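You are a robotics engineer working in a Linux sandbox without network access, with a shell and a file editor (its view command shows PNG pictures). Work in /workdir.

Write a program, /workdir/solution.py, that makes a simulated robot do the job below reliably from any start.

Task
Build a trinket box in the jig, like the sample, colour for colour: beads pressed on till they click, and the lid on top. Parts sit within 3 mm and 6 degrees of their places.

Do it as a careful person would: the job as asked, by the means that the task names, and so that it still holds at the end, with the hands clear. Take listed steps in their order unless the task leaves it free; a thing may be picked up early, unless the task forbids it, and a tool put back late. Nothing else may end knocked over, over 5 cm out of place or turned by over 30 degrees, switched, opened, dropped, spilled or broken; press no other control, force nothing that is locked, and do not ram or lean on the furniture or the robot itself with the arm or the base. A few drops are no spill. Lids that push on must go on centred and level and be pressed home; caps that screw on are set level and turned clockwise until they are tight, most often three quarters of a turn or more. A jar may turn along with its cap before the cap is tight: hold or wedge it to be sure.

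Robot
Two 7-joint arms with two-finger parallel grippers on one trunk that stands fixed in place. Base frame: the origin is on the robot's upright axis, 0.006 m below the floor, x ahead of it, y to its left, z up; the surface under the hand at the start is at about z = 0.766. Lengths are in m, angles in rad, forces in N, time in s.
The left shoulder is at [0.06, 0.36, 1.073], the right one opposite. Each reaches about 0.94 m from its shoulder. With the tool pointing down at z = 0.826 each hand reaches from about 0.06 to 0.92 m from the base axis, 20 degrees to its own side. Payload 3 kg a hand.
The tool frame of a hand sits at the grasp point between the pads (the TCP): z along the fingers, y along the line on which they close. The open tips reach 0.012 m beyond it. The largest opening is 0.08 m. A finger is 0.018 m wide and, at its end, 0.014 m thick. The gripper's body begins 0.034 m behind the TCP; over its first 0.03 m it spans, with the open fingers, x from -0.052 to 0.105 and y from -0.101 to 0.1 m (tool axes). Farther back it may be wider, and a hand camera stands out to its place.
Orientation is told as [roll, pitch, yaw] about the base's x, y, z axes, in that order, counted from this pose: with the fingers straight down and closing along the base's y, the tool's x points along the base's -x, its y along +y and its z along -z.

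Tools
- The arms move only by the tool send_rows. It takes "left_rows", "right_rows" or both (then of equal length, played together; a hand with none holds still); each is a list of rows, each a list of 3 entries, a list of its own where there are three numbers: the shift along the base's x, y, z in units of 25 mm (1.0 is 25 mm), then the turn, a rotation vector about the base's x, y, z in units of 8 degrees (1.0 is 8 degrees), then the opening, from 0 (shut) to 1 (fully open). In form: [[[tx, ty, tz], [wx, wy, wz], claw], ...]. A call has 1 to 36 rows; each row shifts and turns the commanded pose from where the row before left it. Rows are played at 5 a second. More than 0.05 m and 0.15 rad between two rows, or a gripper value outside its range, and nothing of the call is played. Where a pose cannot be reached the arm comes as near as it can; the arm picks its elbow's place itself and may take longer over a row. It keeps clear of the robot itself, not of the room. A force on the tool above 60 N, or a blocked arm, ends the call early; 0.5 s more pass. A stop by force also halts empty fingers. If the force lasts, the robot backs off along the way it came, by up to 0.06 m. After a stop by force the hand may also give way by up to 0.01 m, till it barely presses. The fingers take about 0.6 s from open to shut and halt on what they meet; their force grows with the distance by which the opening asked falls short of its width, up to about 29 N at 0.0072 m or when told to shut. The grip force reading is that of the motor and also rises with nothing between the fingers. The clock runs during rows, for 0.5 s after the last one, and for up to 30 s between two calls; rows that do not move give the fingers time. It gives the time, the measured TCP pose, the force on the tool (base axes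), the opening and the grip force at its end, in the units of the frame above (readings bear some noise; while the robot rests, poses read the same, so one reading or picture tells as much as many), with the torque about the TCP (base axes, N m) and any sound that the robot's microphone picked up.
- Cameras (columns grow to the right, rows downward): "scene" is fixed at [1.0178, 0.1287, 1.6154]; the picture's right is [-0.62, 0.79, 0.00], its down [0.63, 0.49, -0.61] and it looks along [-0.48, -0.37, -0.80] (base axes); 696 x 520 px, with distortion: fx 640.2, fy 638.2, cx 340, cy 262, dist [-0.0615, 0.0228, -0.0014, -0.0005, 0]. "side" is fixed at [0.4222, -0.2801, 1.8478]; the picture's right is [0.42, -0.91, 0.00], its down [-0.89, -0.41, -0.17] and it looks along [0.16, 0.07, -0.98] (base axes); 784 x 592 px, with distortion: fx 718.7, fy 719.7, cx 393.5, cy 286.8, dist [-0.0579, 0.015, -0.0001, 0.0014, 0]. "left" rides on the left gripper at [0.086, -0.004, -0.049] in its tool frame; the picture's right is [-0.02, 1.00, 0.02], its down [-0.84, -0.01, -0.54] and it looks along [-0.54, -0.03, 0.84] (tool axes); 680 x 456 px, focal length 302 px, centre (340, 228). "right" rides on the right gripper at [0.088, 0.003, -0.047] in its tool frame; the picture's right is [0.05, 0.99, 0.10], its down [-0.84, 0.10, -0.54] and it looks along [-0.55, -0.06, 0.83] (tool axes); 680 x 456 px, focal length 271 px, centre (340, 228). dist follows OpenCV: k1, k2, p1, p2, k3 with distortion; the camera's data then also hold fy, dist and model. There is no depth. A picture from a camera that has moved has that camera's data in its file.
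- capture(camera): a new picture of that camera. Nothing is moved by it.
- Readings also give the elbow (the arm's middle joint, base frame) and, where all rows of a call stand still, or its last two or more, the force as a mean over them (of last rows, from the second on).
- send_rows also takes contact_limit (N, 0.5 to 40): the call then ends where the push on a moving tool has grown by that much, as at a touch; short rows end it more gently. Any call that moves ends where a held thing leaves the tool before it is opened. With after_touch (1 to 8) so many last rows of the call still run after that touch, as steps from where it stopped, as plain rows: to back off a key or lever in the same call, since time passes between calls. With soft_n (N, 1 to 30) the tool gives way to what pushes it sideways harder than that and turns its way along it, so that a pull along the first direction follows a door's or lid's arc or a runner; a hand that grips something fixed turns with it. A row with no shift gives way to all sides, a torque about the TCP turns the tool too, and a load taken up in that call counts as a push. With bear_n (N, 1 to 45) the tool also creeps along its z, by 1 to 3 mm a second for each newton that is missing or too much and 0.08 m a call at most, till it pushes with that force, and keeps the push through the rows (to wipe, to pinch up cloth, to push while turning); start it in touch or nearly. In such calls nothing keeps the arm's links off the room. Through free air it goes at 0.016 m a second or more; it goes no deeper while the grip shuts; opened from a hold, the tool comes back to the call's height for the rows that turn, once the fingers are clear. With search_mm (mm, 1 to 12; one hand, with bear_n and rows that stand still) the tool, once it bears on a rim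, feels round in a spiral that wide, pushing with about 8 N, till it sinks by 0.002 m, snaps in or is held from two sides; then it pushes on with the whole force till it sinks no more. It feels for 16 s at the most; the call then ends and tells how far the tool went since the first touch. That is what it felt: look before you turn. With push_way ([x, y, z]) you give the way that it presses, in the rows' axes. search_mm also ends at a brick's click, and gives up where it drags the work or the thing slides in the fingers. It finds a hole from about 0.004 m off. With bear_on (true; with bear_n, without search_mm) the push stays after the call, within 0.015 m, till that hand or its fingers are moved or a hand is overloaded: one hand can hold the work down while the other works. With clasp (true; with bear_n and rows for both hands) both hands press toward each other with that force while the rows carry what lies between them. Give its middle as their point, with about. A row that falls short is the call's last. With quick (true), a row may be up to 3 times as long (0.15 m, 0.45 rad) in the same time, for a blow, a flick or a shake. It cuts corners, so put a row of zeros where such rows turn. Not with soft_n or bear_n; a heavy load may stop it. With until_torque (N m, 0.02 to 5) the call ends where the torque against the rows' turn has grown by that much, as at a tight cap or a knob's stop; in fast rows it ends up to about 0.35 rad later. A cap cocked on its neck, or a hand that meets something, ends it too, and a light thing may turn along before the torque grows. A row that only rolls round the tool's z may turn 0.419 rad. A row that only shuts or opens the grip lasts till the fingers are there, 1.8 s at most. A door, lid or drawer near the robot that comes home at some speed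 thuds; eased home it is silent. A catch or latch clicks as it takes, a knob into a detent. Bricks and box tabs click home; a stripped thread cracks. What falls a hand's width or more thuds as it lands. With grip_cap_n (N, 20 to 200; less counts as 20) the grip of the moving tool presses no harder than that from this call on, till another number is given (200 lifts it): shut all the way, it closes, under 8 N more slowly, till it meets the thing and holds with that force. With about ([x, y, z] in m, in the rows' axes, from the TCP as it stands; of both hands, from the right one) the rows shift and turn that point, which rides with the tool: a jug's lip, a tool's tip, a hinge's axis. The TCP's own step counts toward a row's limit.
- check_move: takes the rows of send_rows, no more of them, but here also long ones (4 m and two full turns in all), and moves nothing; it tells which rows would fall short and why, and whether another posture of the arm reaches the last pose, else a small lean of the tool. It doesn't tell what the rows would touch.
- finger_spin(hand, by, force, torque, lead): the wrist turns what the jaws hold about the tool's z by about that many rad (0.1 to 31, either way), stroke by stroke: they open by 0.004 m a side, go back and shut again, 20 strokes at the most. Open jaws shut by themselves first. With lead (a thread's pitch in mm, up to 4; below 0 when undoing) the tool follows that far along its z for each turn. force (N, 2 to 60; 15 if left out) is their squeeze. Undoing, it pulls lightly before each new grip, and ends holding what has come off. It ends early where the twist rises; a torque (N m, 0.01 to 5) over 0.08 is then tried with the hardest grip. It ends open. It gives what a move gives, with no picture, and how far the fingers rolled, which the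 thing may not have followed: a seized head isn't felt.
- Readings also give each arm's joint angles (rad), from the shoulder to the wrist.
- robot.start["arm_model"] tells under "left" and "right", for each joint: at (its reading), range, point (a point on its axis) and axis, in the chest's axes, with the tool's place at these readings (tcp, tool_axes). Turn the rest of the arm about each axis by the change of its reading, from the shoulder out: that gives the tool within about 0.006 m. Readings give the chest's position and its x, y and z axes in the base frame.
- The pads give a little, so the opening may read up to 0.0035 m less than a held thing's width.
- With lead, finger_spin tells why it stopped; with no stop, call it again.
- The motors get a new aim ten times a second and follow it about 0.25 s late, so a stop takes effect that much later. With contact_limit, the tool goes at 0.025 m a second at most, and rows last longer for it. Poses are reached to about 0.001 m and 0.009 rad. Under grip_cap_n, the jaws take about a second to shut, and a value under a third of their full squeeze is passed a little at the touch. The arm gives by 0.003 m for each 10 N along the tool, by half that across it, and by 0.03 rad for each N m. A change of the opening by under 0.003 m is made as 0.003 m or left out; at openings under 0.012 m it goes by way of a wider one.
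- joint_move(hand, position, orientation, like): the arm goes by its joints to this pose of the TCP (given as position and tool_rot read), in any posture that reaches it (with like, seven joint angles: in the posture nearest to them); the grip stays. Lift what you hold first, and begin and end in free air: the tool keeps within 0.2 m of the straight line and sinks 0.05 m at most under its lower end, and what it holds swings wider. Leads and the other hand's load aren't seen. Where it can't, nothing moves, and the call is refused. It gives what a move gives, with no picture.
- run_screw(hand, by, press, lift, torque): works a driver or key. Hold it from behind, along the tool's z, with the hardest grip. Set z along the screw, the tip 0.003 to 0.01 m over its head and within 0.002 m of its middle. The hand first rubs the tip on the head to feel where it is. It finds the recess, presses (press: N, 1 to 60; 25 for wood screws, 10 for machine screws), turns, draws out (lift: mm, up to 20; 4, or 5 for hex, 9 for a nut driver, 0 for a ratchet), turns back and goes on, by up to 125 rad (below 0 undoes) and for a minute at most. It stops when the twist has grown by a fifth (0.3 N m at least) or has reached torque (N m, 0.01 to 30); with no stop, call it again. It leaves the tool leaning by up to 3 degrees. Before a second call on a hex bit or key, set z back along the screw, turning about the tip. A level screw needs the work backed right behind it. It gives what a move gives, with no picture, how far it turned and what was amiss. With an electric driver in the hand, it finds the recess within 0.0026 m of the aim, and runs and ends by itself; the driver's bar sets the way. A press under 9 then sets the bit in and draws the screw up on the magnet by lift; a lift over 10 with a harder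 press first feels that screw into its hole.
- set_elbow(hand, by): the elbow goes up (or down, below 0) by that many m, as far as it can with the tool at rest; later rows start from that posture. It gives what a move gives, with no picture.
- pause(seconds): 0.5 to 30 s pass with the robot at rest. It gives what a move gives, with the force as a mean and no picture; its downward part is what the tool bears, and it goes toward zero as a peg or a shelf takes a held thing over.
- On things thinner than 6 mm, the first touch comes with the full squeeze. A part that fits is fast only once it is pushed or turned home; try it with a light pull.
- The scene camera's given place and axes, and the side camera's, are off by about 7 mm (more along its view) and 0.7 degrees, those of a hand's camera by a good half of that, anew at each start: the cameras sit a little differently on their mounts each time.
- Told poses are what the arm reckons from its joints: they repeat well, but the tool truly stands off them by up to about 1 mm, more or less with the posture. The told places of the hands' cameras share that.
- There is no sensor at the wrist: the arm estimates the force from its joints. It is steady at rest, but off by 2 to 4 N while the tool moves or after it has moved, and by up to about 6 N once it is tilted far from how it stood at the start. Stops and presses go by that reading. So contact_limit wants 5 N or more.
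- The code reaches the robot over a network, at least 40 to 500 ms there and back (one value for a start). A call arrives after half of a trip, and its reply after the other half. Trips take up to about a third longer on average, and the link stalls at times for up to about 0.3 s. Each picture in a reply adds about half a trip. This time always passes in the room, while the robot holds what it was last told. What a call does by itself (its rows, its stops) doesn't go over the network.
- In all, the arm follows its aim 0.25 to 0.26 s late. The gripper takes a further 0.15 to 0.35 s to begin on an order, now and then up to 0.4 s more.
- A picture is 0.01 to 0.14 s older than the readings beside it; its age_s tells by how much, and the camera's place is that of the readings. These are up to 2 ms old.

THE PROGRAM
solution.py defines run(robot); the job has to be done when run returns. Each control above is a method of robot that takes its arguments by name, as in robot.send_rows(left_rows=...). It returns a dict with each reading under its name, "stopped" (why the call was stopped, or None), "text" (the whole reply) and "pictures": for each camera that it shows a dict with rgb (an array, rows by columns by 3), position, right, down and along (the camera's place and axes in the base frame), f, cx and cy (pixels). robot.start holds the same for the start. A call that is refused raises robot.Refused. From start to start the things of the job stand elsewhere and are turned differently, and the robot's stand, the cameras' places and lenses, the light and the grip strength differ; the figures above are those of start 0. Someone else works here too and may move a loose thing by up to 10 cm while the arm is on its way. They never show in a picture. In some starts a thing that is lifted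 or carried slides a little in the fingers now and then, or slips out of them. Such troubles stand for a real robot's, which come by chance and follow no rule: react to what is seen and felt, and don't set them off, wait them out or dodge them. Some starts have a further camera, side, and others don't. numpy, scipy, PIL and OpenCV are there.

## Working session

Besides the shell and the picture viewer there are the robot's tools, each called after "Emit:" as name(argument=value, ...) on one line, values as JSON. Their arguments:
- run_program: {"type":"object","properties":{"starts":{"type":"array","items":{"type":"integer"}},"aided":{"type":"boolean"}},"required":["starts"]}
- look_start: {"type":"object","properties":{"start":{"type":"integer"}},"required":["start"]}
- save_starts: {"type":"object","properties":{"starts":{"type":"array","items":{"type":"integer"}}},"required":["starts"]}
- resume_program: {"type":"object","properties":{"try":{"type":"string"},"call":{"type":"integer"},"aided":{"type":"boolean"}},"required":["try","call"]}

Start 0 reads:
clock: 0.0
left_position: [0.6514, 0.1345, 1.0271]
left_tool_rot: [0.0, 0.0, 0.0]
left_ft_force: [0.0, 0.0, 0.0]
left_torque: [0.0, 0.0, 0.0]
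left_finger_gap: 0.0799
left_finger_force: 0.1
left_joint angles: [0.305, 0.293, 0.065, 1.794, -0.021, 1.054, 0.379]
left_elbow: [0.2201, 0.304, 1.3517]
right_position: [0.4069, -0.3815, 1.0293]
right_tool_rot: [0.0, 0.0, 0.0]
right_ft_force: [0.0, 0.0, 0.0]
right_torque: [0.0, 0.0, 0.0]
right_finger_gap: 0.0799
right_finger_force: 0.1
right_joint angles: [-0.058, -0.583, -0.005, 2.745, -0.003, 0.979, -0.059]
right_elbow: [-0.0449, -0.354, 1.3819]
chest position: [0.0, 0.0, 1.073]
chest axes: [[1.0, 0.0002, 0.0], [-0.0002, 1.0, 0.0], [0.0, 0.0, 1.0]]
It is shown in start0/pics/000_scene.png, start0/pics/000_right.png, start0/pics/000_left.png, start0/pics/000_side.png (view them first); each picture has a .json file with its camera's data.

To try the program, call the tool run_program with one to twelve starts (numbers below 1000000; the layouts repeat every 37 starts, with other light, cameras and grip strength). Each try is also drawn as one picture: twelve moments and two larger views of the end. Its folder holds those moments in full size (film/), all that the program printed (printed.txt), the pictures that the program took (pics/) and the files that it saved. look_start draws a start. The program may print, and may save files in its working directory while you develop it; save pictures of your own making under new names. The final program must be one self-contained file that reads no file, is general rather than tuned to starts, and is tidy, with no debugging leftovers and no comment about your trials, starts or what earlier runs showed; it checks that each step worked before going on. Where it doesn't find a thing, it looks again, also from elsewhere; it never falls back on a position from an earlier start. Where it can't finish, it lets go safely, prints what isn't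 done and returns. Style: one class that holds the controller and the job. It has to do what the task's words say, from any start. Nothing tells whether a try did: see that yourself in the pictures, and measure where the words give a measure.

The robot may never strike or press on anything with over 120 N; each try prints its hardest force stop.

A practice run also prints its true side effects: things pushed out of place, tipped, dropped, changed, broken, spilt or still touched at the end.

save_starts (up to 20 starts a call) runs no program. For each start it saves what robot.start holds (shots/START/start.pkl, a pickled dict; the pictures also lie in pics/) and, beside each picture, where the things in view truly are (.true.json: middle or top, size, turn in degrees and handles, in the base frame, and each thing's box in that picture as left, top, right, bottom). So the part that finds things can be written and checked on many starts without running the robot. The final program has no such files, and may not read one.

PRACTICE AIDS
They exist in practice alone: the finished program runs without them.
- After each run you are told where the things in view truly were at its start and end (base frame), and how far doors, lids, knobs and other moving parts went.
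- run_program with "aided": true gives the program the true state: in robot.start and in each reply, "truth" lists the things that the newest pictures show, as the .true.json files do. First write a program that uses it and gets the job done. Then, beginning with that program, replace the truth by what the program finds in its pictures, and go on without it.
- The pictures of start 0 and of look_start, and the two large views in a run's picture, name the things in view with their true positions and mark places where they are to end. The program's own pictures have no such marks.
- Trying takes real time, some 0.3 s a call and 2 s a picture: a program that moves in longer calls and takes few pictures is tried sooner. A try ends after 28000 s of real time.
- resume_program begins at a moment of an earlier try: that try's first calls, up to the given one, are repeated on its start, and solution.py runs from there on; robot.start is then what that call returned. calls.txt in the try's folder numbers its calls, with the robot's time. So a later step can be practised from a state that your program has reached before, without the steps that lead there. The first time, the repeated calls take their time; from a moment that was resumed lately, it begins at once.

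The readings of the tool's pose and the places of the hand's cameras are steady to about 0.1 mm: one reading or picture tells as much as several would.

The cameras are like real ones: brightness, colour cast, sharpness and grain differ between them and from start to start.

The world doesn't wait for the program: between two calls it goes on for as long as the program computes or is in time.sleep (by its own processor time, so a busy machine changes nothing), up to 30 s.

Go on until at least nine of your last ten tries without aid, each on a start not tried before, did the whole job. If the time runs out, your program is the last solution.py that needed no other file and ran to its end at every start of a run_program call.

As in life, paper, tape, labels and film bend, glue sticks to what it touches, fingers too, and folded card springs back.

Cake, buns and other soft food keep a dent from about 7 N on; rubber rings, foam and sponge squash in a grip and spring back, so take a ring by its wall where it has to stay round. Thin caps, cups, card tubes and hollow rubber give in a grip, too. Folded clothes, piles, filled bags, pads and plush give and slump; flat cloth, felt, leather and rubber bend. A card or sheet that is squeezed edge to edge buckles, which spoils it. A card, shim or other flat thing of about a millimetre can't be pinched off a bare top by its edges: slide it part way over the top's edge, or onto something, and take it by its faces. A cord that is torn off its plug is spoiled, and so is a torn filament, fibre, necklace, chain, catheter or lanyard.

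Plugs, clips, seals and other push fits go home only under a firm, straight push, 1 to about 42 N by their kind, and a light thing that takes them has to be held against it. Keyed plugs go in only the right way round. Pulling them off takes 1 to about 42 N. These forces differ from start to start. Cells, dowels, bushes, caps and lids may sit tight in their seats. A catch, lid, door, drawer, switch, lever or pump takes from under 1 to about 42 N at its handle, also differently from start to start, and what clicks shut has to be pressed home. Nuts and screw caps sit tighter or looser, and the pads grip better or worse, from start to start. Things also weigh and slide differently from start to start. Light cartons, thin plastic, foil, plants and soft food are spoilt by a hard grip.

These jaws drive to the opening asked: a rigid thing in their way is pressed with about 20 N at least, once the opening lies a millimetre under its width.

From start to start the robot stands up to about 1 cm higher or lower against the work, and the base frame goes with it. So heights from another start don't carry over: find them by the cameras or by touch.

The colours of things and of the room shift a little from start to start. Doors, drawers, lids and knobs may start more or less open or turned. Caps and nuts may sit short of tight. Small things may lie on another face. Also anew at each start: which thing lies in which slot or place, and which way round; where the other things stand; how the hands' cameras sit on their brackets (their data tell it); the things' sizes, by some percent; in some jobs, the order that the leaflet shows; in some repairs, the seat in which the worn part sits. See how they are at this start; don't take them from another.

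```bash
cd /workdir; ls -laR . | head -50; for f in start0/pics/*.json; do echo $f; cat $f; echo; done; nproc; free -g; python3 -c "import cv2, scipy, numpy; print(cv2.__version__, scipy.__version__, numpy.__version__)"
```

```text
.:
total 16
drwxr-xr-x  4 agent agent 4096 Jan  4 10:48 .
drwxr-xr-x 22 root  root  4096 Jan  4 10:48 ..
drwxr-xr-x  2 agent agent 4096 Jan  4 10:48 pics
drwxr-xr-x  3 agent agent 4096 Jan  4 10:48 start0

./pics:
total 8
drwxr-xr-x 2 agent agent 4096 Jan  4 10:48 .
drwxr-xr-x 4 agent agent 4096 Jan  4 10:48 ..

./start0:
total 12
drwxr-xr-x 3 agent agent 4096 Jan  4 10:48 .
drwxr-xr-x 4 agent agent 4096 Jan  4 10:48 ..
drwxr-xr-x 2 agent agent 4096 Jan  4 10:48 pics

./start0/pics:
total 2348
drwxr-xr-x 2 agent agent   4096 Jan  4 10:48 .
drwxr-xr-x 3 agent agent   4096 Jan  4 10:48 ..
-rw-r--r-- 1 agent agent    198 Jan  1  1970 000_left.json
-rw-r--r-- 1 agent agent 519471 Jan  1  1970 000_left.png
-rw-r--r-- 1 agent agent    195 Jan  1  1970 000_right.json
-rw-r--r-- 1 agent agent 505508 Jan  1  1970 000_right.png
-rw-r--r-- 1 agent agent    277 Jan  1  1970 000_scene.json
-rw-r--r-- 1 agent agent 554736 Jan  1  1970 000_scene.png
-rw-r--r-- 1 agent agent    276 Jan  1  1970 000_side.json
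-rw-r--r-- 1 agent agent 792240 Jan  1  1970 000_side.png
start0/pics/000_left.json
{"position": [0.5647, 0.1313, 1.0769], "right": [0.0228, 0.9996, -0.018], "down": [0.845, -0.0096, 0.5347], "along": [0.5343, -0.0274, -0.8449], "f": 301.6, "cx": 340.0, "cy": 228.0, "age_s": 0.056}
start0/pics/000_right.json
{"position": [0.3195, -0.3782, 1.0766], "right": [-0.0511, 0.9932, -0.1048], "down": [0.836, 0.1, 0.5397], "along": [0.5465, -0.06, -0.8353], "f": 271.2, "cx": 340.0, "cy": 228.0, "age_s": 0.041}
start0/pics/000_scene.json
{"position": [1.0178, 0.1287, 1.6154], "right": [-0.618, 0.7862, 0.0], "down": [0.6253, 0.4916, -0.6061], "along": [-0.4765, -0.3746, -0.7954], "f": 640.2, "cx": 340.0, "cy": 262.0, "fy": 638.2, "dist": [-0.0615, 0.0228, -0.0014, -0.0005, 0], "model": "radial", "age_s": 0.041}
start0/pics/000_side.json
{"position": [0.4222, -0.2801, 1.8478], "right": [0.4184, -0.9083, 0.0], "down": [-0.8945, -0.412, -0.1736], "along": [0.1577, 0.0726, -0.9848], "f": 718.7, "cx": 393.5, "cy": 286.8, "fy": 719.7, "dist": [-0.0579, 0.015, -0.0001, 0.0014, 0], "model": "radial", "age_s": 0.023}
2
               total        used        free      shared  buff/cache   available
Mem:               3           0           3           0           0           3
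Swap:              0           0           0
4.12.0 1.16.1 2.3.5
```

View /workdir/start0/pics/000_scene.png

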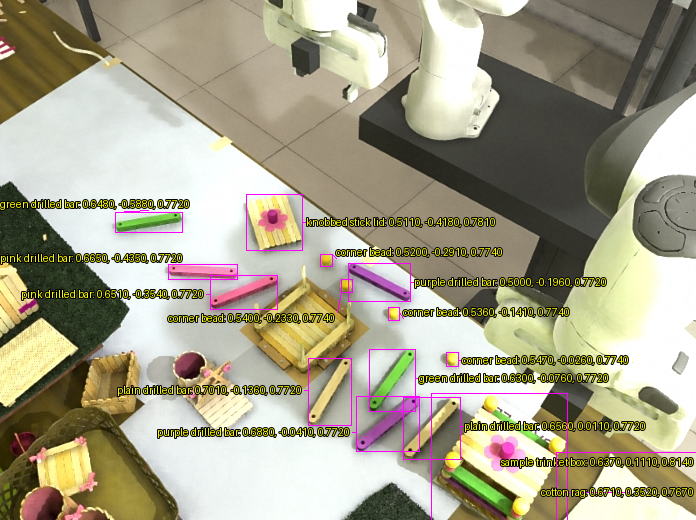

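View /workdir/start0/pics/000_right.png

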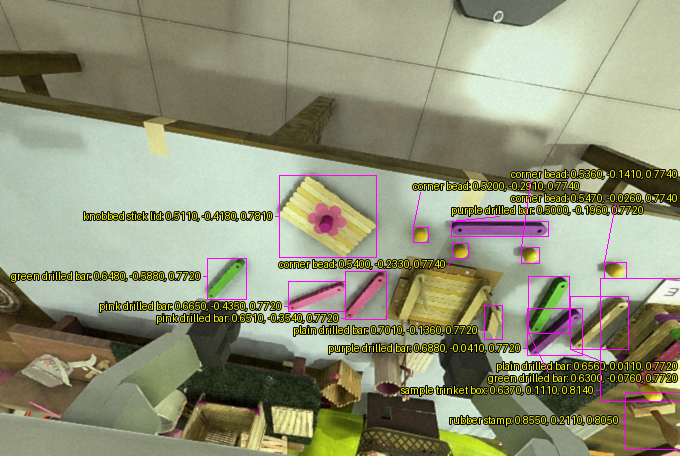

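View /workdir/start0/pics/000_left.png

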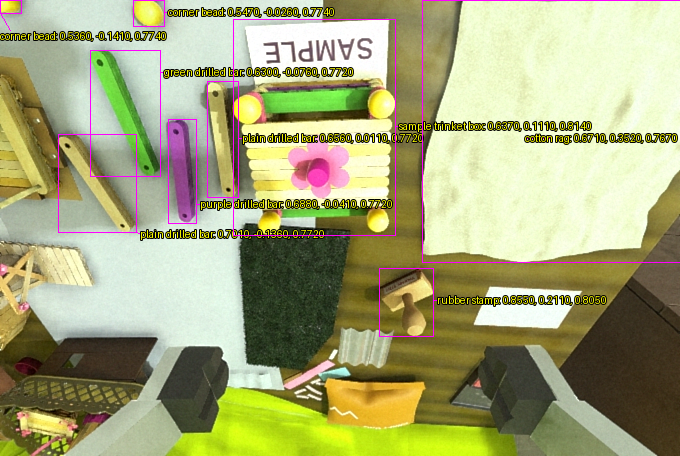

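View /workdir/start0/pics/000_side.png

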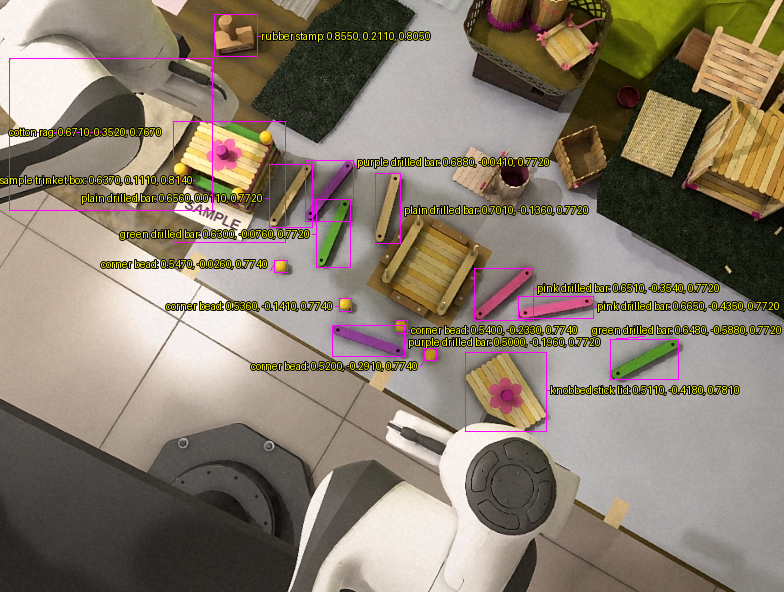

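Emit:
save_starts(starts=[0,1,2,3,4,5,6,7,8,9,10,11])

```text
shots/0: start.pkl, pics/000_scene.true.json, pics/000_right.true.json, pics/000_left.true.json, pics/000_side.true.json
shots/1: start.pkl, pics/000_scene.true.json, pics/000_right.true.json, pics/000_left.true.json, pics/000_side.true.json
shots/2: start.pkl, pics/000_scene.true.json, pics/000_right.true.json, pics/000_left.true.json, pics/000_side.true.json
shots/3: start.pkl, pics/000_scene.true.json, pics/000_right.true.json, pics/000_left.true.json, pics/000_side.true.json
shots/4: start.pkl, pics/000_scene.true.json, pics/000_right.true.json, pics/000_left.true.json, pics/000_side.true.json
shots/5: start.pkl, pics/000_scene.true.json, pics/000_right.true.json, pics/000_left.true.json, pics/000_side.true.json
shots/6: start.pkl, pics/000_scene.true.json, pics/000_right.true.json, pics/000_left.true.json, pics/000_side.true.json
shots/7: start.pkl, pics/000_scene.true.json, pics/000_right.true.json, pics/000_left.true.json, pics/000_side.true.json
shots/8: start.pkl, pics/000_scene.true.json, pics/000_right.true.json, pics/000_left.true.json, pics/000_side.true.json
shots/9: start.pkl, pics/000_scene.true.json, pics/000_right.true.json, pics/000_left.true.json, pics/000_side.true.json
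shots/10: start.pkl, pics/000_scene.true.json, pics/000_right.true.json, pics/000_left.true.json, pics/000_side.true.json
shots/11: start.pkl, pics/000_scene.true.json, pics/000_right.true.json, pics/000_left.true.json, pics/000_side.true.json
```

```bash
cd /workdir; ls -R shots/0 shots/1; cat shots/0/pics/000_side.true.json; echo; python3 -c "
import pickle
d=pickle.load(open('shots/0/start.pkl','rb'))
for k,v in d.items():
    if k=='pictures':
        for c,p in v.items(): print(c,{a:(b.shape if a=='rgb' else b) for a,b in p.items()})
    else: print(k,':',v)
"
```

```text
shots/0:
pics
start.pkl

shots/0/pics:
000_left.json
000_left.png
000_left.true.json
000_right.json
000_right.png
000_right.true.json
000_scene.json
000_scene.png
000_scene.true.json
000_side.json
000_side.png
000_side.true.json

shots/1:
pics
start.pkl

shots/1/pics:
000_left.json
000_left.png
000_left.true.json
000_right.json
000_right.png
000_right.true.json
000_scene.json
000_scene.png
000_scene.true.json
000_side.json
000_side.png
000_side.true.json
{"time_s": 0.0, "things": [{"name": "purple drilled bar", "centre": [0.688, -0.041, 0.772], "size": [0.114, 0.014, 0.012], "yaw": -12.0, "tilt": 0, "foot_top_z": [0.766, 0.778], "box": [305, 160, 353, 221]}, {"name": "purple drilled bar", "centre": [0.5, -0.196, 0.772], "size": [0.114, 0.014, 0.012], "yaw": 96.0, "tilt": 0, "foot_top_z": [0.766, 0.778], "box": [332, 325, 404, 356]}, {"name": "plain drilled bar", "centre": [0.701, -0.136, 0.772], "size": [0.114, 0.014, 0.012], "yaw": -170.0, "tilt": 0, "foot_top_z": [0.766, 0.778], "box": [375, 173, 400, 243]}, {"name": "plain drilled bar", "centre": [0.656, 0.011, 0.772], "size": [0.114, 0.014, 0.012], "yaw": -6.0, "tilt": 0, "foot_top_z": [0.766, 0.778], "box": [269, 164, 312, 227]}, {"name": "green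 drilled bar", "centre": [0.63, -0.076, 0.772], "size": [0.114, 0.014, 0.012], "yaw": 3.0, "tilt": 0, "foot_top_z": [0.766, 0.778], "box": [316, 199, 350, 267]}, {"name": "green drilled bar", "centre": [0.648, -0.588, 0.772], "size": [0.114, 0.014, 0.012], "yaw": 141.0, "tilt": 0, "foot_top_z": [0.766, 0.778], "box": [610, 339, 678, 379]}, {"name": "pink drilled bar", "centre": [0.651, -0.354, 0.772], "size": [0.114, 0.014, 0.012], "yaw": 155.0, "tilt": 0, "foot_top_z": [0.766, 0.778], "box": [474, 268, 533, 320]}, {"name": "pink drilled bar", "centre": [0.665, -0.435, 0.772], "size": [0.114, 0.014, 0.012], "yaw": -55.0, "tilt": 0, "foot_top_z": [0.766, 0.778], "box": [518, 296, 593, 318]}, {"name": "knobbed stick lid", "centre": [0.511, -0.418, 0.781], "size": [0.114, 0.074, 0.03], "yaw": -124.0, "tilt": 0, "foot_top_z": [0.766, 0.796], "box": [465, 352, 546, 431]}, {"name": "corner bead", "centre": [0.54, -0.233, 0.774], "size": [0.018, 0.018, 0.017], "yaw": 179.0, "tilt": 0, "foot_top_z": [0.766, 0.783], "box": [395, 320, 407, 333]}, {"name": "corner bead", "centre": [0.547, -0.026, 0.774], "size": [0.018, 0.018, 0.017], "yaw": 99.0, "tilt": 0, "foot_top_z": [0.766, 0.783], "box": [274, 260, 287, 272]}, {"name": "corner bead", "centre": [0.52, -0.291, 0.774], "size": [0.018, 0.018, 0.017], "yaw": -55.0, "tilt": 0, "foot_top_z": [0.766, 0.783], "box": [424, 348, 436, 360]}, {"name": "corner bead", "centre": [0.536, -0.141, 0.774], "size": [0.018, 0.018, 0.017], "yaw": -99.0, "tilt": 0, "foot_top_z": [0.766, 0.783], "box": [339, 298, 351, 311]}, {"name": "sample trinket box", "centre": [0.637, 0.111, 0.814], "size": [0.12, 0.16, 0.095], "yaw": -89.0, "tilt": 0, "foot_top_z": [0.766, 0.861], "box": [173, 121, 285, 242]}, {"name": "rubber stamp", "centre": [0.855, 0.211,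 0.805], "size": [0.062, 0.032, 0.078], "yaw": -56.0, "tilt": 0, "foot_top_z": [0.766, 0.844], "box": [214, 14, 257, 56]}, {"name": "cotton rag", "centre": [0.671, 0.352, 0.767], "corners": [[0.8, 0.229, 0.766], [0.791, 0.488, 0.768], [0.525, 0.486, 0.767], [0.534, 0.226, 0.768]], "top_z": 0.77, "own_corners": [[0.525, 0.486, 0.767], [0.534, 0.226, 0.768], [0.8, 0.229, 0.766], [0.791, 0.488, 0.768]], "lies_open": 1.0, "box": [9, 58, 212, 210]}]}
stopped : None
text : clock: 0.0
left_position: [0.6514, 0.1345, 1.0271]
left_tool_rot: [0.0, 0.0, 0.0]
left_ft_force: [0.0, 0.0, 0.0]
left_torque: [0.0, 0.0, 0.0]
left_finger_gap: 0.0799
left_finger_force: 0.1
left_joint angles: [0.305, 0.293, 0.065, 1.794, -0.021, 1.054, 0.379]
left_elbow: [0.2201, 0.304, 1.3517]
right_position: [0.4069, -0.3815, 1.0293]
right_tool_rot: [0.0, 0.0, 0.0]
right_ft_force: [0.0, 0.0, 0.0]
right_torque: [0.0, 0.0, 0.0]
right_finger_gap: 0.0799
right_finger_force: 0.1
right_joint angles: [-0.058, -0.583, -0.005, 2.745, -0.003, 0.979, -0.059]
right_elbow: [-0.0449, -0.354, 1.3819]
chest position: [0.0, 0.0, 1.073]
chest axes: [[1.0, 0.0002, 0.0], [-0.0002, 1.0, 0.0], [0.0, 0.0, 1.0]]
clock : 0.0
left_position : [0.6514, 0.1345, 1.0271]
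left_tool_rot : [0.0, 0.0, 0.0]
left_ft_force : [0.0, 0.0, 0.0]
left_torque : [0.0, 0.0, 0.0]
left_finger_gap : 0.0799
left_finger_force : 0.1
left_joint angles : [0.305, 0.293, 0.065, 1.794, -0.021, 1.054, 0.379]
left_elbow : [0.2201, 0.304, 1.3517]
right_position : [0.4069, -0.3815, 1.0293]
right_tool_rot : [0.0, 0.0, 0.0]
right_ft_force : [0.0, 0.0, 0.0]
right_torque : [0.0, 0.0, 0.0]
right_finger_gap : 0.0799
right_finger_force : 0.1
right_joint angles : [-0.058, -0.583, -0.005, 2.745, -0.003, 0.979, -0.059]
right_elbow : [-0.0449, -0.354, 1.3819]
chest position : [0.0, 0.0, 1.073]
chest axes : [[1.0, 0.0002, 0.0], [-0.0002, 1.0, 0.0], [0.0, 0.0, 1.0]]
scene {'position': array([1.0178, 0.1287, 1.6154]), 'right': array([-0.618 ,  0.7862,  0.    ]), 'down': array([ 0.6253,  0.4916, -0.6061]), 'along': array([-0.4765, -0.3746, -0.7954]), 'f': 640.2, 'cx': 340.0, 'cy': 262.0, 'fy': 638.2, 'dist': array([-0.0615,  0.0228, -0.0014, -0.0005,  0.    ]), 'model': 'radial', 'age_s': 0.041, 'rgb': (520, 696, 3)}
right {'position': array([ 0.3195, -0.3782,  1.0766]), 'right': array([-0.0511,  0.9932, -0.1048]), 'down': array([0.836 , 0.1   , 0.5397]), 'along': array([ 0.5465, -0.06  , -0.8353]), 'f': 271.2, 'cx': 340.0, 'cy': 228.0, 'age_s': 0.041, 'rgb': (456, 680, 3)}
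left {'position': array([0.5647, 0.1313, 1.0769]), 'right': array([ 0.0228,  0.9996, -0.018 ]), 'down': array([ 0.845 , -0.0096,  0.5347]), 'along': array([ 0.5343, -0.0274, -0.8449]), 'f': 301.6, 'cx': 340.0, 'cy': 228.0, 'age_s': 0.056, 'rgb': (456, 680, 3)}
side {'position': array([ 0.4222, -0.2801,  1.8478]), 'right': array([ 0.4184, -0.9083,  0.    ]), 'down': array([-0.8945, -0.412 , -0.1736]), 'along': array([ 0.1577,  0.0726, -0.9848]), 'f': 718.7, 'cx': 393.5, 'cy': 286.8, 'fy': 719.7, 'dist': array([-0.0579,  0.015 , -0.0001,  0.0014,  0.    ]), 'model': 'radial', 'age_s': 0.023, 'rgb': (592, 784, 3)}
arm_model : {'left': {'at': [0.30526, 0.29287, 0.0651, 1.79437, -0.02129, 1.05453, 0.37839], 'range': [[-2.86234, 2.86234], [-1.72788, 1.72788], [-2.86234, 2.86234], [0.10472, 3.03687], [-2.86234, 2.86234], [-0.57596, 3.12414], [-3.64774, 2.07694]], 'point': [[0.06, 0.36, 0.0], [0.06, 0.36, 0.0], [0.147, 0.3326, 0.3026], [0.2206, 0.3038, 0.2788], [0.5694, 0.167, 0.1612], [0.5694, 0.167, 0.1612], [0.6512, 0.1345, 0.0542]], 'axis': [[0.0, 0.0, -1.0], [0.3006, 0.9537, 0.0], [-0.2753, 0.0868, -0.9574], [0.3594, 0.933, -0.0188], [-0.8084, 0.3214, 0.4932], [0.3693, 0.9293, -0.0003], [-0.0004, 0.0004, 1.0]], 'slides': [False, False, False, False, False, False, False], 'tcp': [0.6513, 0.1344, -0.0458], 'tool_axes': [[-1.0, -0.0002, -0.0004], [-0.0002, 1.0, -0.0004], [0.0004, -0.0004, -1.0]]}, 'right': {'at': [-0.05742, -0.58329, -0.00506, 2.7461, -0.00332, 0.97896, -0.06021], 'range': [[-2.86234, 2.86234], [-1.72788, 1.72788], [-2.86234, 2.86234], [0.10472, 3.03687], [-2.86234, 2.86234], [-0.57596, 3.12414], [-3.64774, 2.07694]], 'point': [[0.06, -0.36, 0.0], [0.06, -0.36, 0.0], [-0.1137, -0.35, 0.2638], [-0.045, -0.3544, 0.3092], [0.319, -0.3765, 0.1634], [0.319, -0.3765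, 0.1634], [0.4068, -0.3817, 0.0564]], 'axis': [[0.0, 0.0, 1.0], [0.0574, 0.9984, 0.0], [-0.5498, 0.0316, 0.8347], [0.0616, 0.9981, 0.0028], [0.8283, -0.0496, -0.558], [0.0598, 0.9982, 0.0001], [-0.0001, 0.0001, -1.0]], 'slides': [False, False, False, False, False, False, False], 'tcp': [0.4068, -0.3817, -0.0436], 'tool_axes': [[-1.0, -0.0003, 0.0001], [-0.0003, 1.0, 0.0001], [-0.0001, 0.0001, -1.0]]}}
```

```bash
cd /workdir; mkdir -p tmp; cat > tmp/mont.py <<'E'
import pickle,sys,cv2,numpy as np
def load(s): return pickle.load(open(f'/workdir/shots/{s}/start.pkl','rb'))
if __name__=='__main__':
    cam=sys.argv[1]; ss=list(map(int,sys.argv[2:]))
    ims=[]
    for s in ss:
        p=load(s)['pictures']
        if cam in p:
            im=cv2.resize(p[cam]['rgb'][:,:,::-1],(660,495))
            cv2.putText(im,str(s),(10,30),0,1,(0,0,255),2); ims.append(im)
    while len(ims)%3: ims.append(ims[0]*0)
    cv2.imwrite('/workdir/tmp/m.png',np.vstack([np.hstack(ims[i:i+3]) for i in range(0,len(ims),3)]))
E
python3 tmp/mont.py scene 0 1 2 3 4 5 6 7 8
python3 - <<'E'
import json,glob,pickle
for s in range(12):
    d=pickle.load(open(f'/workdir/shots/{s}/start.pkl','rb'))
    print('---',s,{c:(p['rgb'].shape,p['f']) for c,p in d['pictures'].items()},d['left_position'],d['right_position'])
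    seen={}
    for f in glob.glob(f'/workdir/shots/{s}/pics/*.true.json'):
        for t in json.load(open(f))['things']:
            seen[(t['name'],tuple(t.get('centre',t.get('top',[]))))]=t
    if s<5:
      for k,t in sorted(seen.items()): print('  ',k,t.get('size'),t.get('yaw'),t.get('tilt'),t.get('foot_top_z'))
E
```

```text
--- 0 {'scene': ((520, 696, 3), 640.2), 'right': ((456, 680, 3), 271.2), 'left': ((456, 680, 3), 301.6), 'side': ((592, 784, 3), 718.7)} [0.6514, 0.1345, 1.0271] [0.4069, -0.3815, 1.0293]
   ('corner bead', (0.52, -0.291, 0.774)) [0.018, 0.018, 0.017] -55.0 0 [0.766, 0.783]
   ('corner bead', (0.536, -0.141, 0.774)) [0.018, 0.018, 0.017] -99.0 0 [0.766, 0.783]
   ('corner bead', (0.54, -0.233, 0.774)) [0.018, 0.018, 0.017] 179.0 0 [0.766, 0.783]
   ('corner bead', (0.547, -0.026, 0.774)) [0.018, 0.018, 0.017] 99.0 0 [0.766, 0.783]
   ('cotton rag', (0.671, 0.352, 0.767)) None None None None
   ('green drilled bar', (0.63, -0.076, 0.772)) [0.114, 0.014, 0.012] 3.0 0 [0.766, 0.778]
   ('green drilled bar', (0.648, -0.588, 0.772)) [0.114, 0.014, 0.012] 141.0 0 [0.766, 0.778]
   ('knobbed stick lid', (0.511, -0.418, 0.781)) [0.114, 0.074, 0.03] -124.0 0 [0.766, 0.796]
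   ('pink drilled bar', (0.651, -0.354, 0.772)) [0.114, 0.014, 0.012] 155.0 0 [0.766, 0.778]
   ('pink drilled bar', (0.665, -0.435, 0.772)) [0.114, 0.014, 0.012] -55.0 0 [0.766, 0.778]
   ('plain drilled bar', (0.656, 0.011, 0.772)) [0.114, 0.014, 0.012] -6.0 0 [0.766, 0.778]
   ('plain drilled bar', (0.701, -0.136, 0.772)) [0.114, 0.014, 0.012] -170.0 0 [0.766, 0.778]
   ('purple drilled bar', (0.5, -0.196, 0.772)) [0.114, 0.014, 0.012] 96.0 0 [0.766, 0.778]
   ('purple drilled bar', (0.688, -0.041, 0.772)) [0.114, 0.014, 0.012] -12.0 0 [0.766, 0.778]
   ('rubber stamp', (0.855, 0.211, 0.805)) [0.062, 0.032, 0.078] -56.0 0 [0.766, 0.844]
   ('sample trinket box', (0.637, 0.111, 0.814)) [0.12, 0.16, 0.095] -89.0 0 [0.766, 0.861]
--- 1 {'scene': ((520, 696, 3), 646.6), 'right': ((456, 680, 3), 288.7), 'left': ((456, 680, 3), 263.1), 'side': ((592, 784, 3), 737.0)} [0.5792, 0.2151, 1.0109] [0.6094, -0.2842, 0.9953]
   ('corner bead', (0.545, -0.25, 0.758)) [0.017, 0.017, 0.016] -132.0 0 [0.75, 0.766]
   ('corner bead', (0.549, -0.138, 0.758)) [0.017, 0.017, 0.016] -171.0 0 [0.75, 0.766]
   ('corner bead', (0.661, -0.28, 0.758)) [0.017, 0.017, 0.016] -165.0 0 [0.75, 0.766]
   ('corner bead', (0.664, -0.101, 0.758)) [0.017, 0.017, 0.016] 85.0 0 [0.75, 0.766]
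   ('cotton rag', (0.745, 0.391, 0.751)) None None None None
   ('dowelled stick floor', (0.708, -0.196, 0.786)) [0.108, 0.108, 0.072] -96.0 0 [0.75, 0.822]
   ('green drilled bar', (0.576, -0.171, 0.756)) [0.107, 0.013, 0.011] 79.0 0 [0.75, 0.762]
   ('green drilled bar', (0.748, -0.093, 0.756)) [0.107, 0.013, 0.011] -15.0 0 [0.75, 0.762]
   ('knobbed stick lid', (0.606, -0.499, 0.764)) [0.108, 0.069, 0.028] -142.0 0 [0.75, 0.779]
   ('pink drilled bar', (0.628, 0.024, 0.756)) [0.107, 0.013, 0.011] 14.0 0 [0.75, 0.762]
   ('pink drilled bar', (0.639, -0.325, 0.756)) [0.107, 0.013, 0.011] 176.0 0 [0.75, 0.762]
   ('plain drilled bar', (0.563, -0.375, 0.756)) [0.107, 0.013, 0.011] -170.0 0 [0.75, 0.762]
   ('plain drilled bar', (0.601, -0.014, 0.756)) [0.107, 0.013, 0.011] 14.0 0 [0.75, 0.762]
   ('purple drilled bar', (0.737, -0.511, 0.756)) [0.107, 0.013, 0.011] -59.0 0 [0.75, 0.762]
   ('purple drilled bar', (0.748, -0.034, 0.756)) [0.107, 0.013, 0.011] -12.0 0 [0.75, 0.762]
   ('sample trinket box', (0.707, 0.149, 0.795)) [0.113, 0.151, 0.09] -99.0 0 [0.75, 0.84]
--- 2 {'scene': ((520, 696, 3), 615.7), 'right': ((456, 680, 3), 249.7), 'left': ((456, 680, 3), 286.2), 'side': ((592, 784, 3), 656.3)} [0.5472, 0.1065, 1.0806] [0.4965, -0.3666, 1.0455]
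   ('corner bead', (0.598, 0.086, 0.772)) [0.017, 0.017, 0.016] -90.0 0 [0.764, 0.78]
   ('corner bead', (0.617, 0.05, 0.772)) [0.017, 0.017, 0.016] 16.0 0 [0.764, 0.78]
   ('corner bead', (0.676, -0.222, 0.772)) [0.017, 0.017, 0.016] 60.0 0 [0.764, 0.78]
   ('corner bead', (0.737, -0.35, 0.772)) [0.017, 0.017, 0.016] 55.0 0 [0.764, 0.78]
   ('green drilled bar', (0.617, -0.067, 0.77)) [0.106, 0.013, 0.011] 57.0 0 [0.764, 0.776]
   ('green drilled bar', (0.678, -0.072, 0.77)) [0.106, 0.013, 0.011] 85.0 0 [0.764, 0.776]
   ('knobbed stick lid', (0.647, -0.35, 0.779)) [0.107, 0.069, 0.028] -104.0 0 [0.765, 0.793]
   ('pink drilled bar', (0.7, -0.469, 0.77)) [0.106, 0.013, 0.011] 3.0 0 [0.764, 0.776]
   ('pink drilled bar', (0.708, 0.043, 0.77)) [0.106, 0.013, 0.011] 25.0 0 [0.764, 0.776]
   ('plain drilled bar', (0.794, -0.527, 0.77)) [0.106, 0.013, 0.011] -71.0 0 [0.764, 0.776]
   ('plain drilled bar', (0.82, -0.342, 0.77)) [0.106, 0.013, 0.011] -118.0 0 [0.764, 0.776]
   ('purple drilled bar', (0.751, -0.23, 0.77)) [0.106, 0.013, 0.011] 19.0 0 [0.764, 0.776]
   ('purple drilled bar', (0.767, -0.011, 0.77)) [0.106, 0.013, 0.011] 133.0 0 [0.764, 0.776]
   ('sample trinket box', (0.733, 0.214, 0.809)) [0.112, 0.15, 0.089] -85.0 0 [0.764, 0.854]
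--- 3 {'scene': ((520, 696, 3), 613.9), 'right': ((456, 680, 3), 264.2), 'left': ((456, 680, 3), 269.3), 'side': ((592, 784, 3), 745.8)} [0.5263, 0.213, 1.0044] [0.5253, -0.2444, 1.0068]
   ('corner bead', (0.651, -0.027, 0.764)) [0.017, 0.017, 0.016] -53.0 0 [0.756, 0.773]
   ('corner bead', (0.705, 0.044, 0.764)) [0.017, 0.017, 0.016] -9.0 0 [0.756, 0.773]
   ('corner bead', (0.739, 0.052, 0.764)) [0.017, 0.017, 0.016] 179.0 0 [0.756, 0.773]
   ('corner bead', (0.762, -0.036, 0.764)) [0.017, 0.017, 0.016] 39.0 0 [0.756, 0.773]
   ('cotton rag', (0.837, 0.398, 0.757)) None None None None
   ('dowelled stick floor', (0.8, -0.189, 0.793)) [0.11, 0.11, 0.073] -96.0 0 [0.756, 0.83]
   ('green drilled bar', (0.76, -0.491, 0.762)) [0.11, 0.014, 0.012] -146.0 0 [0.756, 0.768]
   ('green drilled bar', (0.774, -0.319, 0.762)) [0.11, 0.014, 0.012] 171.0 0 [0.756, 0.768]
   ('knobbed stick lid', (0.675, -0.434, 0.771)) [0.11, 0.071, 0.029] -119.0 0 [0.756, 0.785]
   ('pink drilled bar', (0.708, -0.045, 0.762)) [0.11, 0.014, 0.012] -121.0 0 [0.756, 0.768]
   ('pink drilled bar', (0.782, -0.366, 0.762)) [0.11, 0.014, 0.012] -1.0 0 [0.756, 0.768]
   ('plain drilled bar', (0.664, -0.265, 0.762)) [0.11, 0.014, 0.012] -157.0 0 [0.756, 0.768]
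   ('plain drilled bar', (0.682, -0.153, 0.762)) [0.11, 0.014, 0.012] 31.0 0 [0.756, 0.768]
   ('purple drilled bar', (0.607, -0.395, 0.762)) [0.11, 0.014, 0.012] 72.0 0 [0.756, 0.768]
   ('purple drilled bar', (0.857, -0.041, 0.762)) [0.11, 0.014, 0.012] -25.0 0 [0.756, 0.768]
   ('sample trinket box', (0.801, 0.158, 0.802)) [0.116, 0.155, 0.092] -132.0 0 [0.756, 0.848]
--- 4 {'scene': ((520, 696, 3), 636.0), 'right': ((456, 680, 3), 247.0), 'left': ((456, 680, 3), 247.2), 'side': ((592, 784, 3), 726.6)} [0.4804, 0.2077, 1.1036] [0.5824, -0.3689, 1.063]
   ('corner bead', (0.619, 0.119, 0.766)) [0.017, 0.017, 0.016] -51.0 0 [0.759, 0.774]
   ('corner bead', (0.656, -0.075, 0.766)) [0.017, 0.017, 0.016] 103.0 0 [0.759, 0.774]
   ('corner bead', (0.711, -0.166, 0.766)) [0.017, 0.017, 0.016] -26.0 0 [0.759, 0.774]
   ('corner bead', (0.712, 0.098, 0.766)) [0.017, 0.017, 0.016] -170.0 0 [0.759, 0.774]
   ('green drilled bar', (0.665, -0.013, 0.764)) [0.106, 0.013, 0.011] -157.0 0 [0.758, 0.77]
   ('green drilled bar', (0.75, 0.138, 0.764)) [0.106, 0.013, 0.011] 4.0 0 [0.759, 0.77]
   ('knobbed stick lid', (0.706, -0.256, 0.772)) [0.106, 0.068, 0.028] -94.0 0 [0.758, 0.786]
   ('pink drilled bar', (0.746, -0.458, 0.764)) [0.106, 0.013, 0.011] 134.0 0 [0.758, 0.77]
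   ('pink drilled bar', (0.82, -0.219, 0.764)) [0.106, 0.013, 0.011] -173.0 0 [0.759, 0.77]
   ('plain drilled bar', (0.781, 0.031, 0.764)) [0.106, 0.013, 0.011] 65.0 0 [0.758, 0.77]
   ('plain drilled bar', (0.829, 0.094, 0.764)) [0.106, 0.013, 0.011] -19.0 0 [0.758, 0.77]
   ('purple drilled bar', (0.846, -0.389, 0.764)) [0.106, 0.013, 0.011] -84.0 0 [0.758, 0.77]
   ('purple drilled bar', (0.887, -0.316, 0.764)) [0.106, 0.013, 0.011] -102.0 0 [0.758, 0.77]
   ('sample trinket box', (0.751, 0.242, 0.803)) [0.112, 0.149, 0.089] -83.0 0 [0.758, 0.847]
--- 5 {'scene': ((520, 696, 3), 545.3), 'right': ((456, 680, 3), 282.1), 'left': ((456, 680, 3), 268.6), 'side': ((592, 784, 3), 751.8)} [0.4819, 0.0583, 1.0343] [0.5743, -0.367, 1.0238]
--- 6 {'scene': ((520, 696, 3), 613.1), 'right': ((456, 680, 3), 277.8), 'left': ((456, 680, 3), 249.0), 'side': ((592, 784, 3), 744.4)} [0.4942, 0.154, 1.0608] [0.614, -0.312, 1.0607]
--- 7 {'scene': ((520, 696, 3), 672.8), 'right': ((456, 680, 3), 283.4), 'left': ((456, 680, 3), 276.1), 'side': ((592, 784, 3), 756.5)} [0.536, 0.1224, 1.0521] [0.4916, -0.3472, 1.0433]
--- 8 {'scene': ((520, 696, 3), 594.5), 'right': ((456, 680, 3), 241.1), 'left': ((456, 680, 3), 278.0), 'side': ((592, 784, 3), 744.4)} [0.5549, 0.3412, 1.0742] [0.5491, -0.102, 1.0001]
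--- 9 {'scene': ((520, 696, 3), 593.6), 'right': ((456, 680, 3), 275.1), 'left': ((456, 680, 3), 266.3), 'side': ((592, 784, 3), 665.6)} [0.5397, 0.1126, 1.0844] [0.549, -0.4154, 1.0291]
--- 10 {'scene': ((520, 696, 3), 679.5), 'right': ((456, 680, 3), 275.3), 'left': ((456, 680, 3), 248.4), 'side': ((592, 784, 3), 749.3)} [0.5927, 0.1213, 1.1008] [0.5923, -0.3344, 1.0814]
--- 11 {'scene': ((520, 696, 3), 627.1), 'right': ((456, 680, 3), 263.9), 'left': ((456, 680, 3), 277.3), 'side': ((592, 784, 3), 760.9)} [0.5355, 0.1887, 1.077] [0.4857, -0.2374, 1.0522]
```

View /workdir/tmp/m.png

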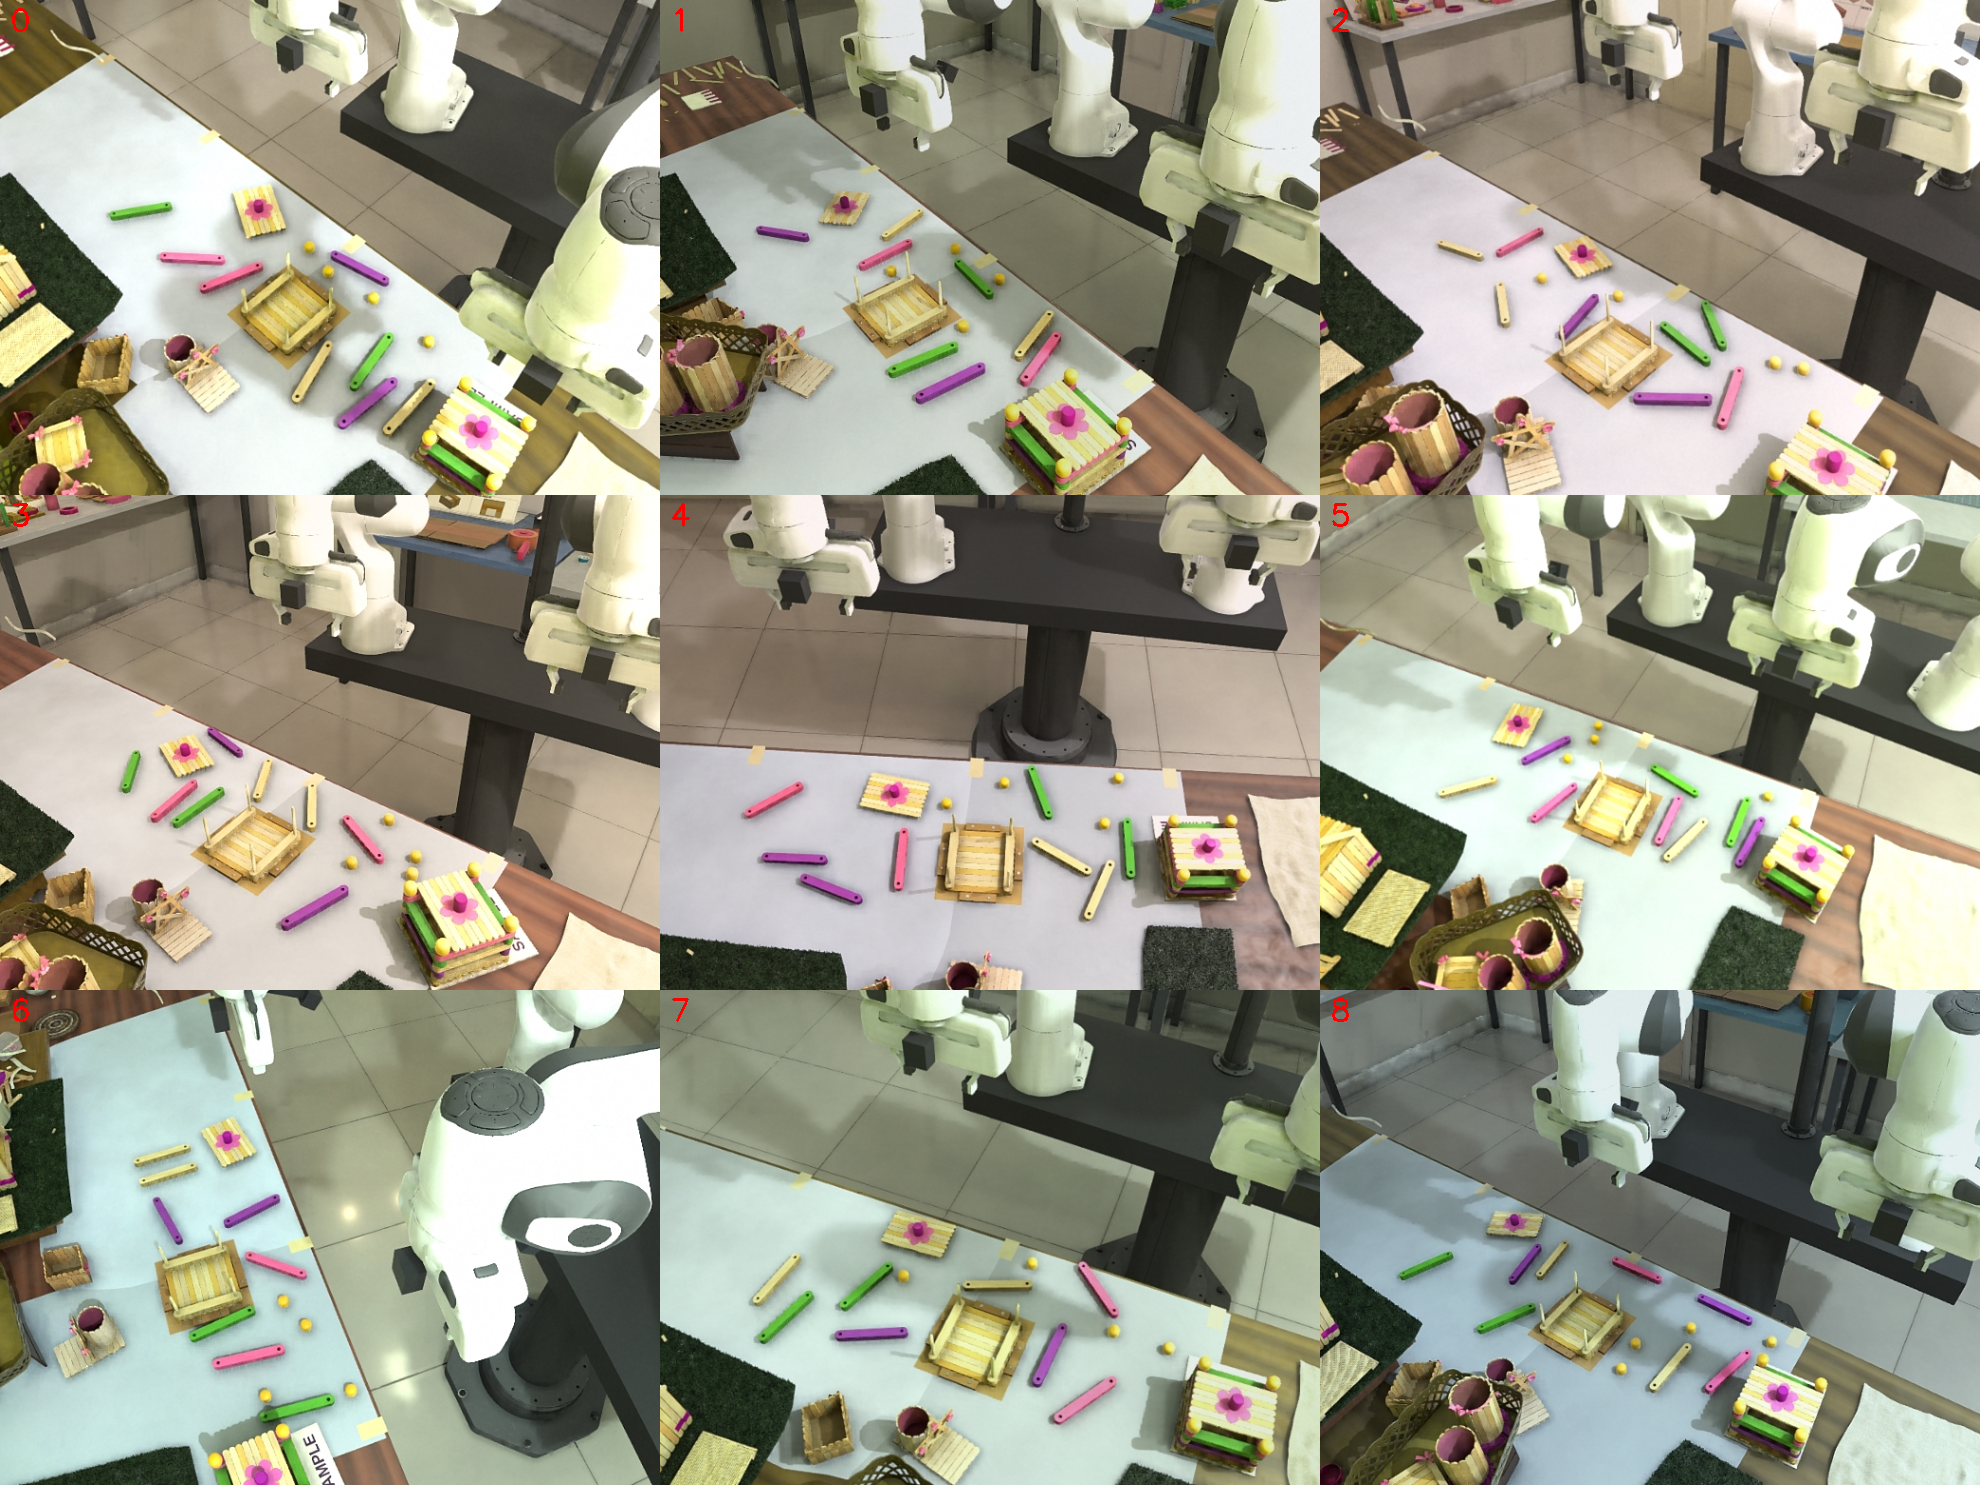

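Emit:
save_starts(starts=[12,13,14,15,16,17,18,19,20,21,22,23,24])

```text
shots/12: start.pkl, pics/000_scene.true.json, pics/000_right.true.json, pics/000_left.true.json, pics/000_side.true.json
shots/13: start.pkl, pics/000_scene.true.json, pics/000_right.true.json, pics/000_left.true.json, pics/000_side.true.json
shots/14: start.pkl, pics/000_scene.true.json, pics/000_right.true.json, pics/000_left.true.json, pics/000_side.true.json
shots/15: start.pkl, pics/000_scene.true.json, pics/000_right.true.json, pics/000_left.true.json, pics/000_side.true.json
shots/16: start.pkl, pics/000_scene.true.json, pics/000_right.true.json, pics/000_left.true.json, pics/000_side.true.json
shots/17: start.pkl, pics/000_scene.true.json, pics/000_right.true.json, pics/000_left.true.json, pics/000_side.true.json
shots/18: start.pkl, pics/000_scene.true.json, pics/000_right.true.json, pics/000_left.true.json, pics/000_side.true.json
shots/19: start.pkl, pics/000_scene.true.json, pics/000_right.true.json, pics/000_left.true.json, pics/000_side.true.json
shots/20: start.pkl, pics/000_scene.true.json, pics/000_right.true.json, pics/000_left.true.json, pics/000_side.true.json
shots/21: start.pkl, pics/000_scene.true.json, pics/000_right.true.json, pics/000_left.true.json, pics/000_side.true.json
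shots/22: start.pkl, pics/000_scene.true.json, pics/000_right.true.json, pics/000_left.true.json, pics/000_side.true.json
shots/23: start.pkl, pics/000_scene.true.json, pics/000_right.true.json, pics/000_left.true.json, pics/000_side.true.json
shots/24: start.pkl, pics/000_scene.true.json, pics/000_right.true.json, pics/000_left.true.json, pics/000_side.true.json
```

Emit:
look_start(start=3)

```text
clock: 0.0
left_position: [0.5263, 0.213, 1.0044]
left_tool_rot: [0.0, 0.0, 0.0]
left_ft_force: [0.0, 0.0, 0.0]
left_torque: [0.0, 0.0, 0.0]
left_finger_gap: 0.08
left_finger_force: 0.0
left_joint angles: [0.175, -0.091, 0.129, 2.358, 0.016, 0.873, 0.293]
left_elbow: [0.1099, 0.34, 1.395]
right_position: [0.5253, -0.2444, 1.0068]
right_tool_rot: [0.0, 0.002, 0.002]
right_ft_force: [0.0, 0.0, 0.0]
right_torque: [0.0, 0.0, 0.0]
right_finger_gap: 0.08
right_finger_force: 0.0
right_joint angles: [0.143, -0.12, 0.099, 2.386, 0.016, 0.878, 0.23]
right_elbow: [0.1019, -0.3459, 1.3971]
chest position: [-0.0001, -0.0001, 1.073]
chest axes: [[1.0, -0.0001, 0.0], [0.0001, 1.0, 0.0], [0.0, 0.0, 1.0]]
pictures: runs/003_start3/pics/000_scene.png, runs/003_start3/pics/000_right.png, runs/003_start3/pics/000_left.png, runs/003_start3/pics/000_side.png
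```

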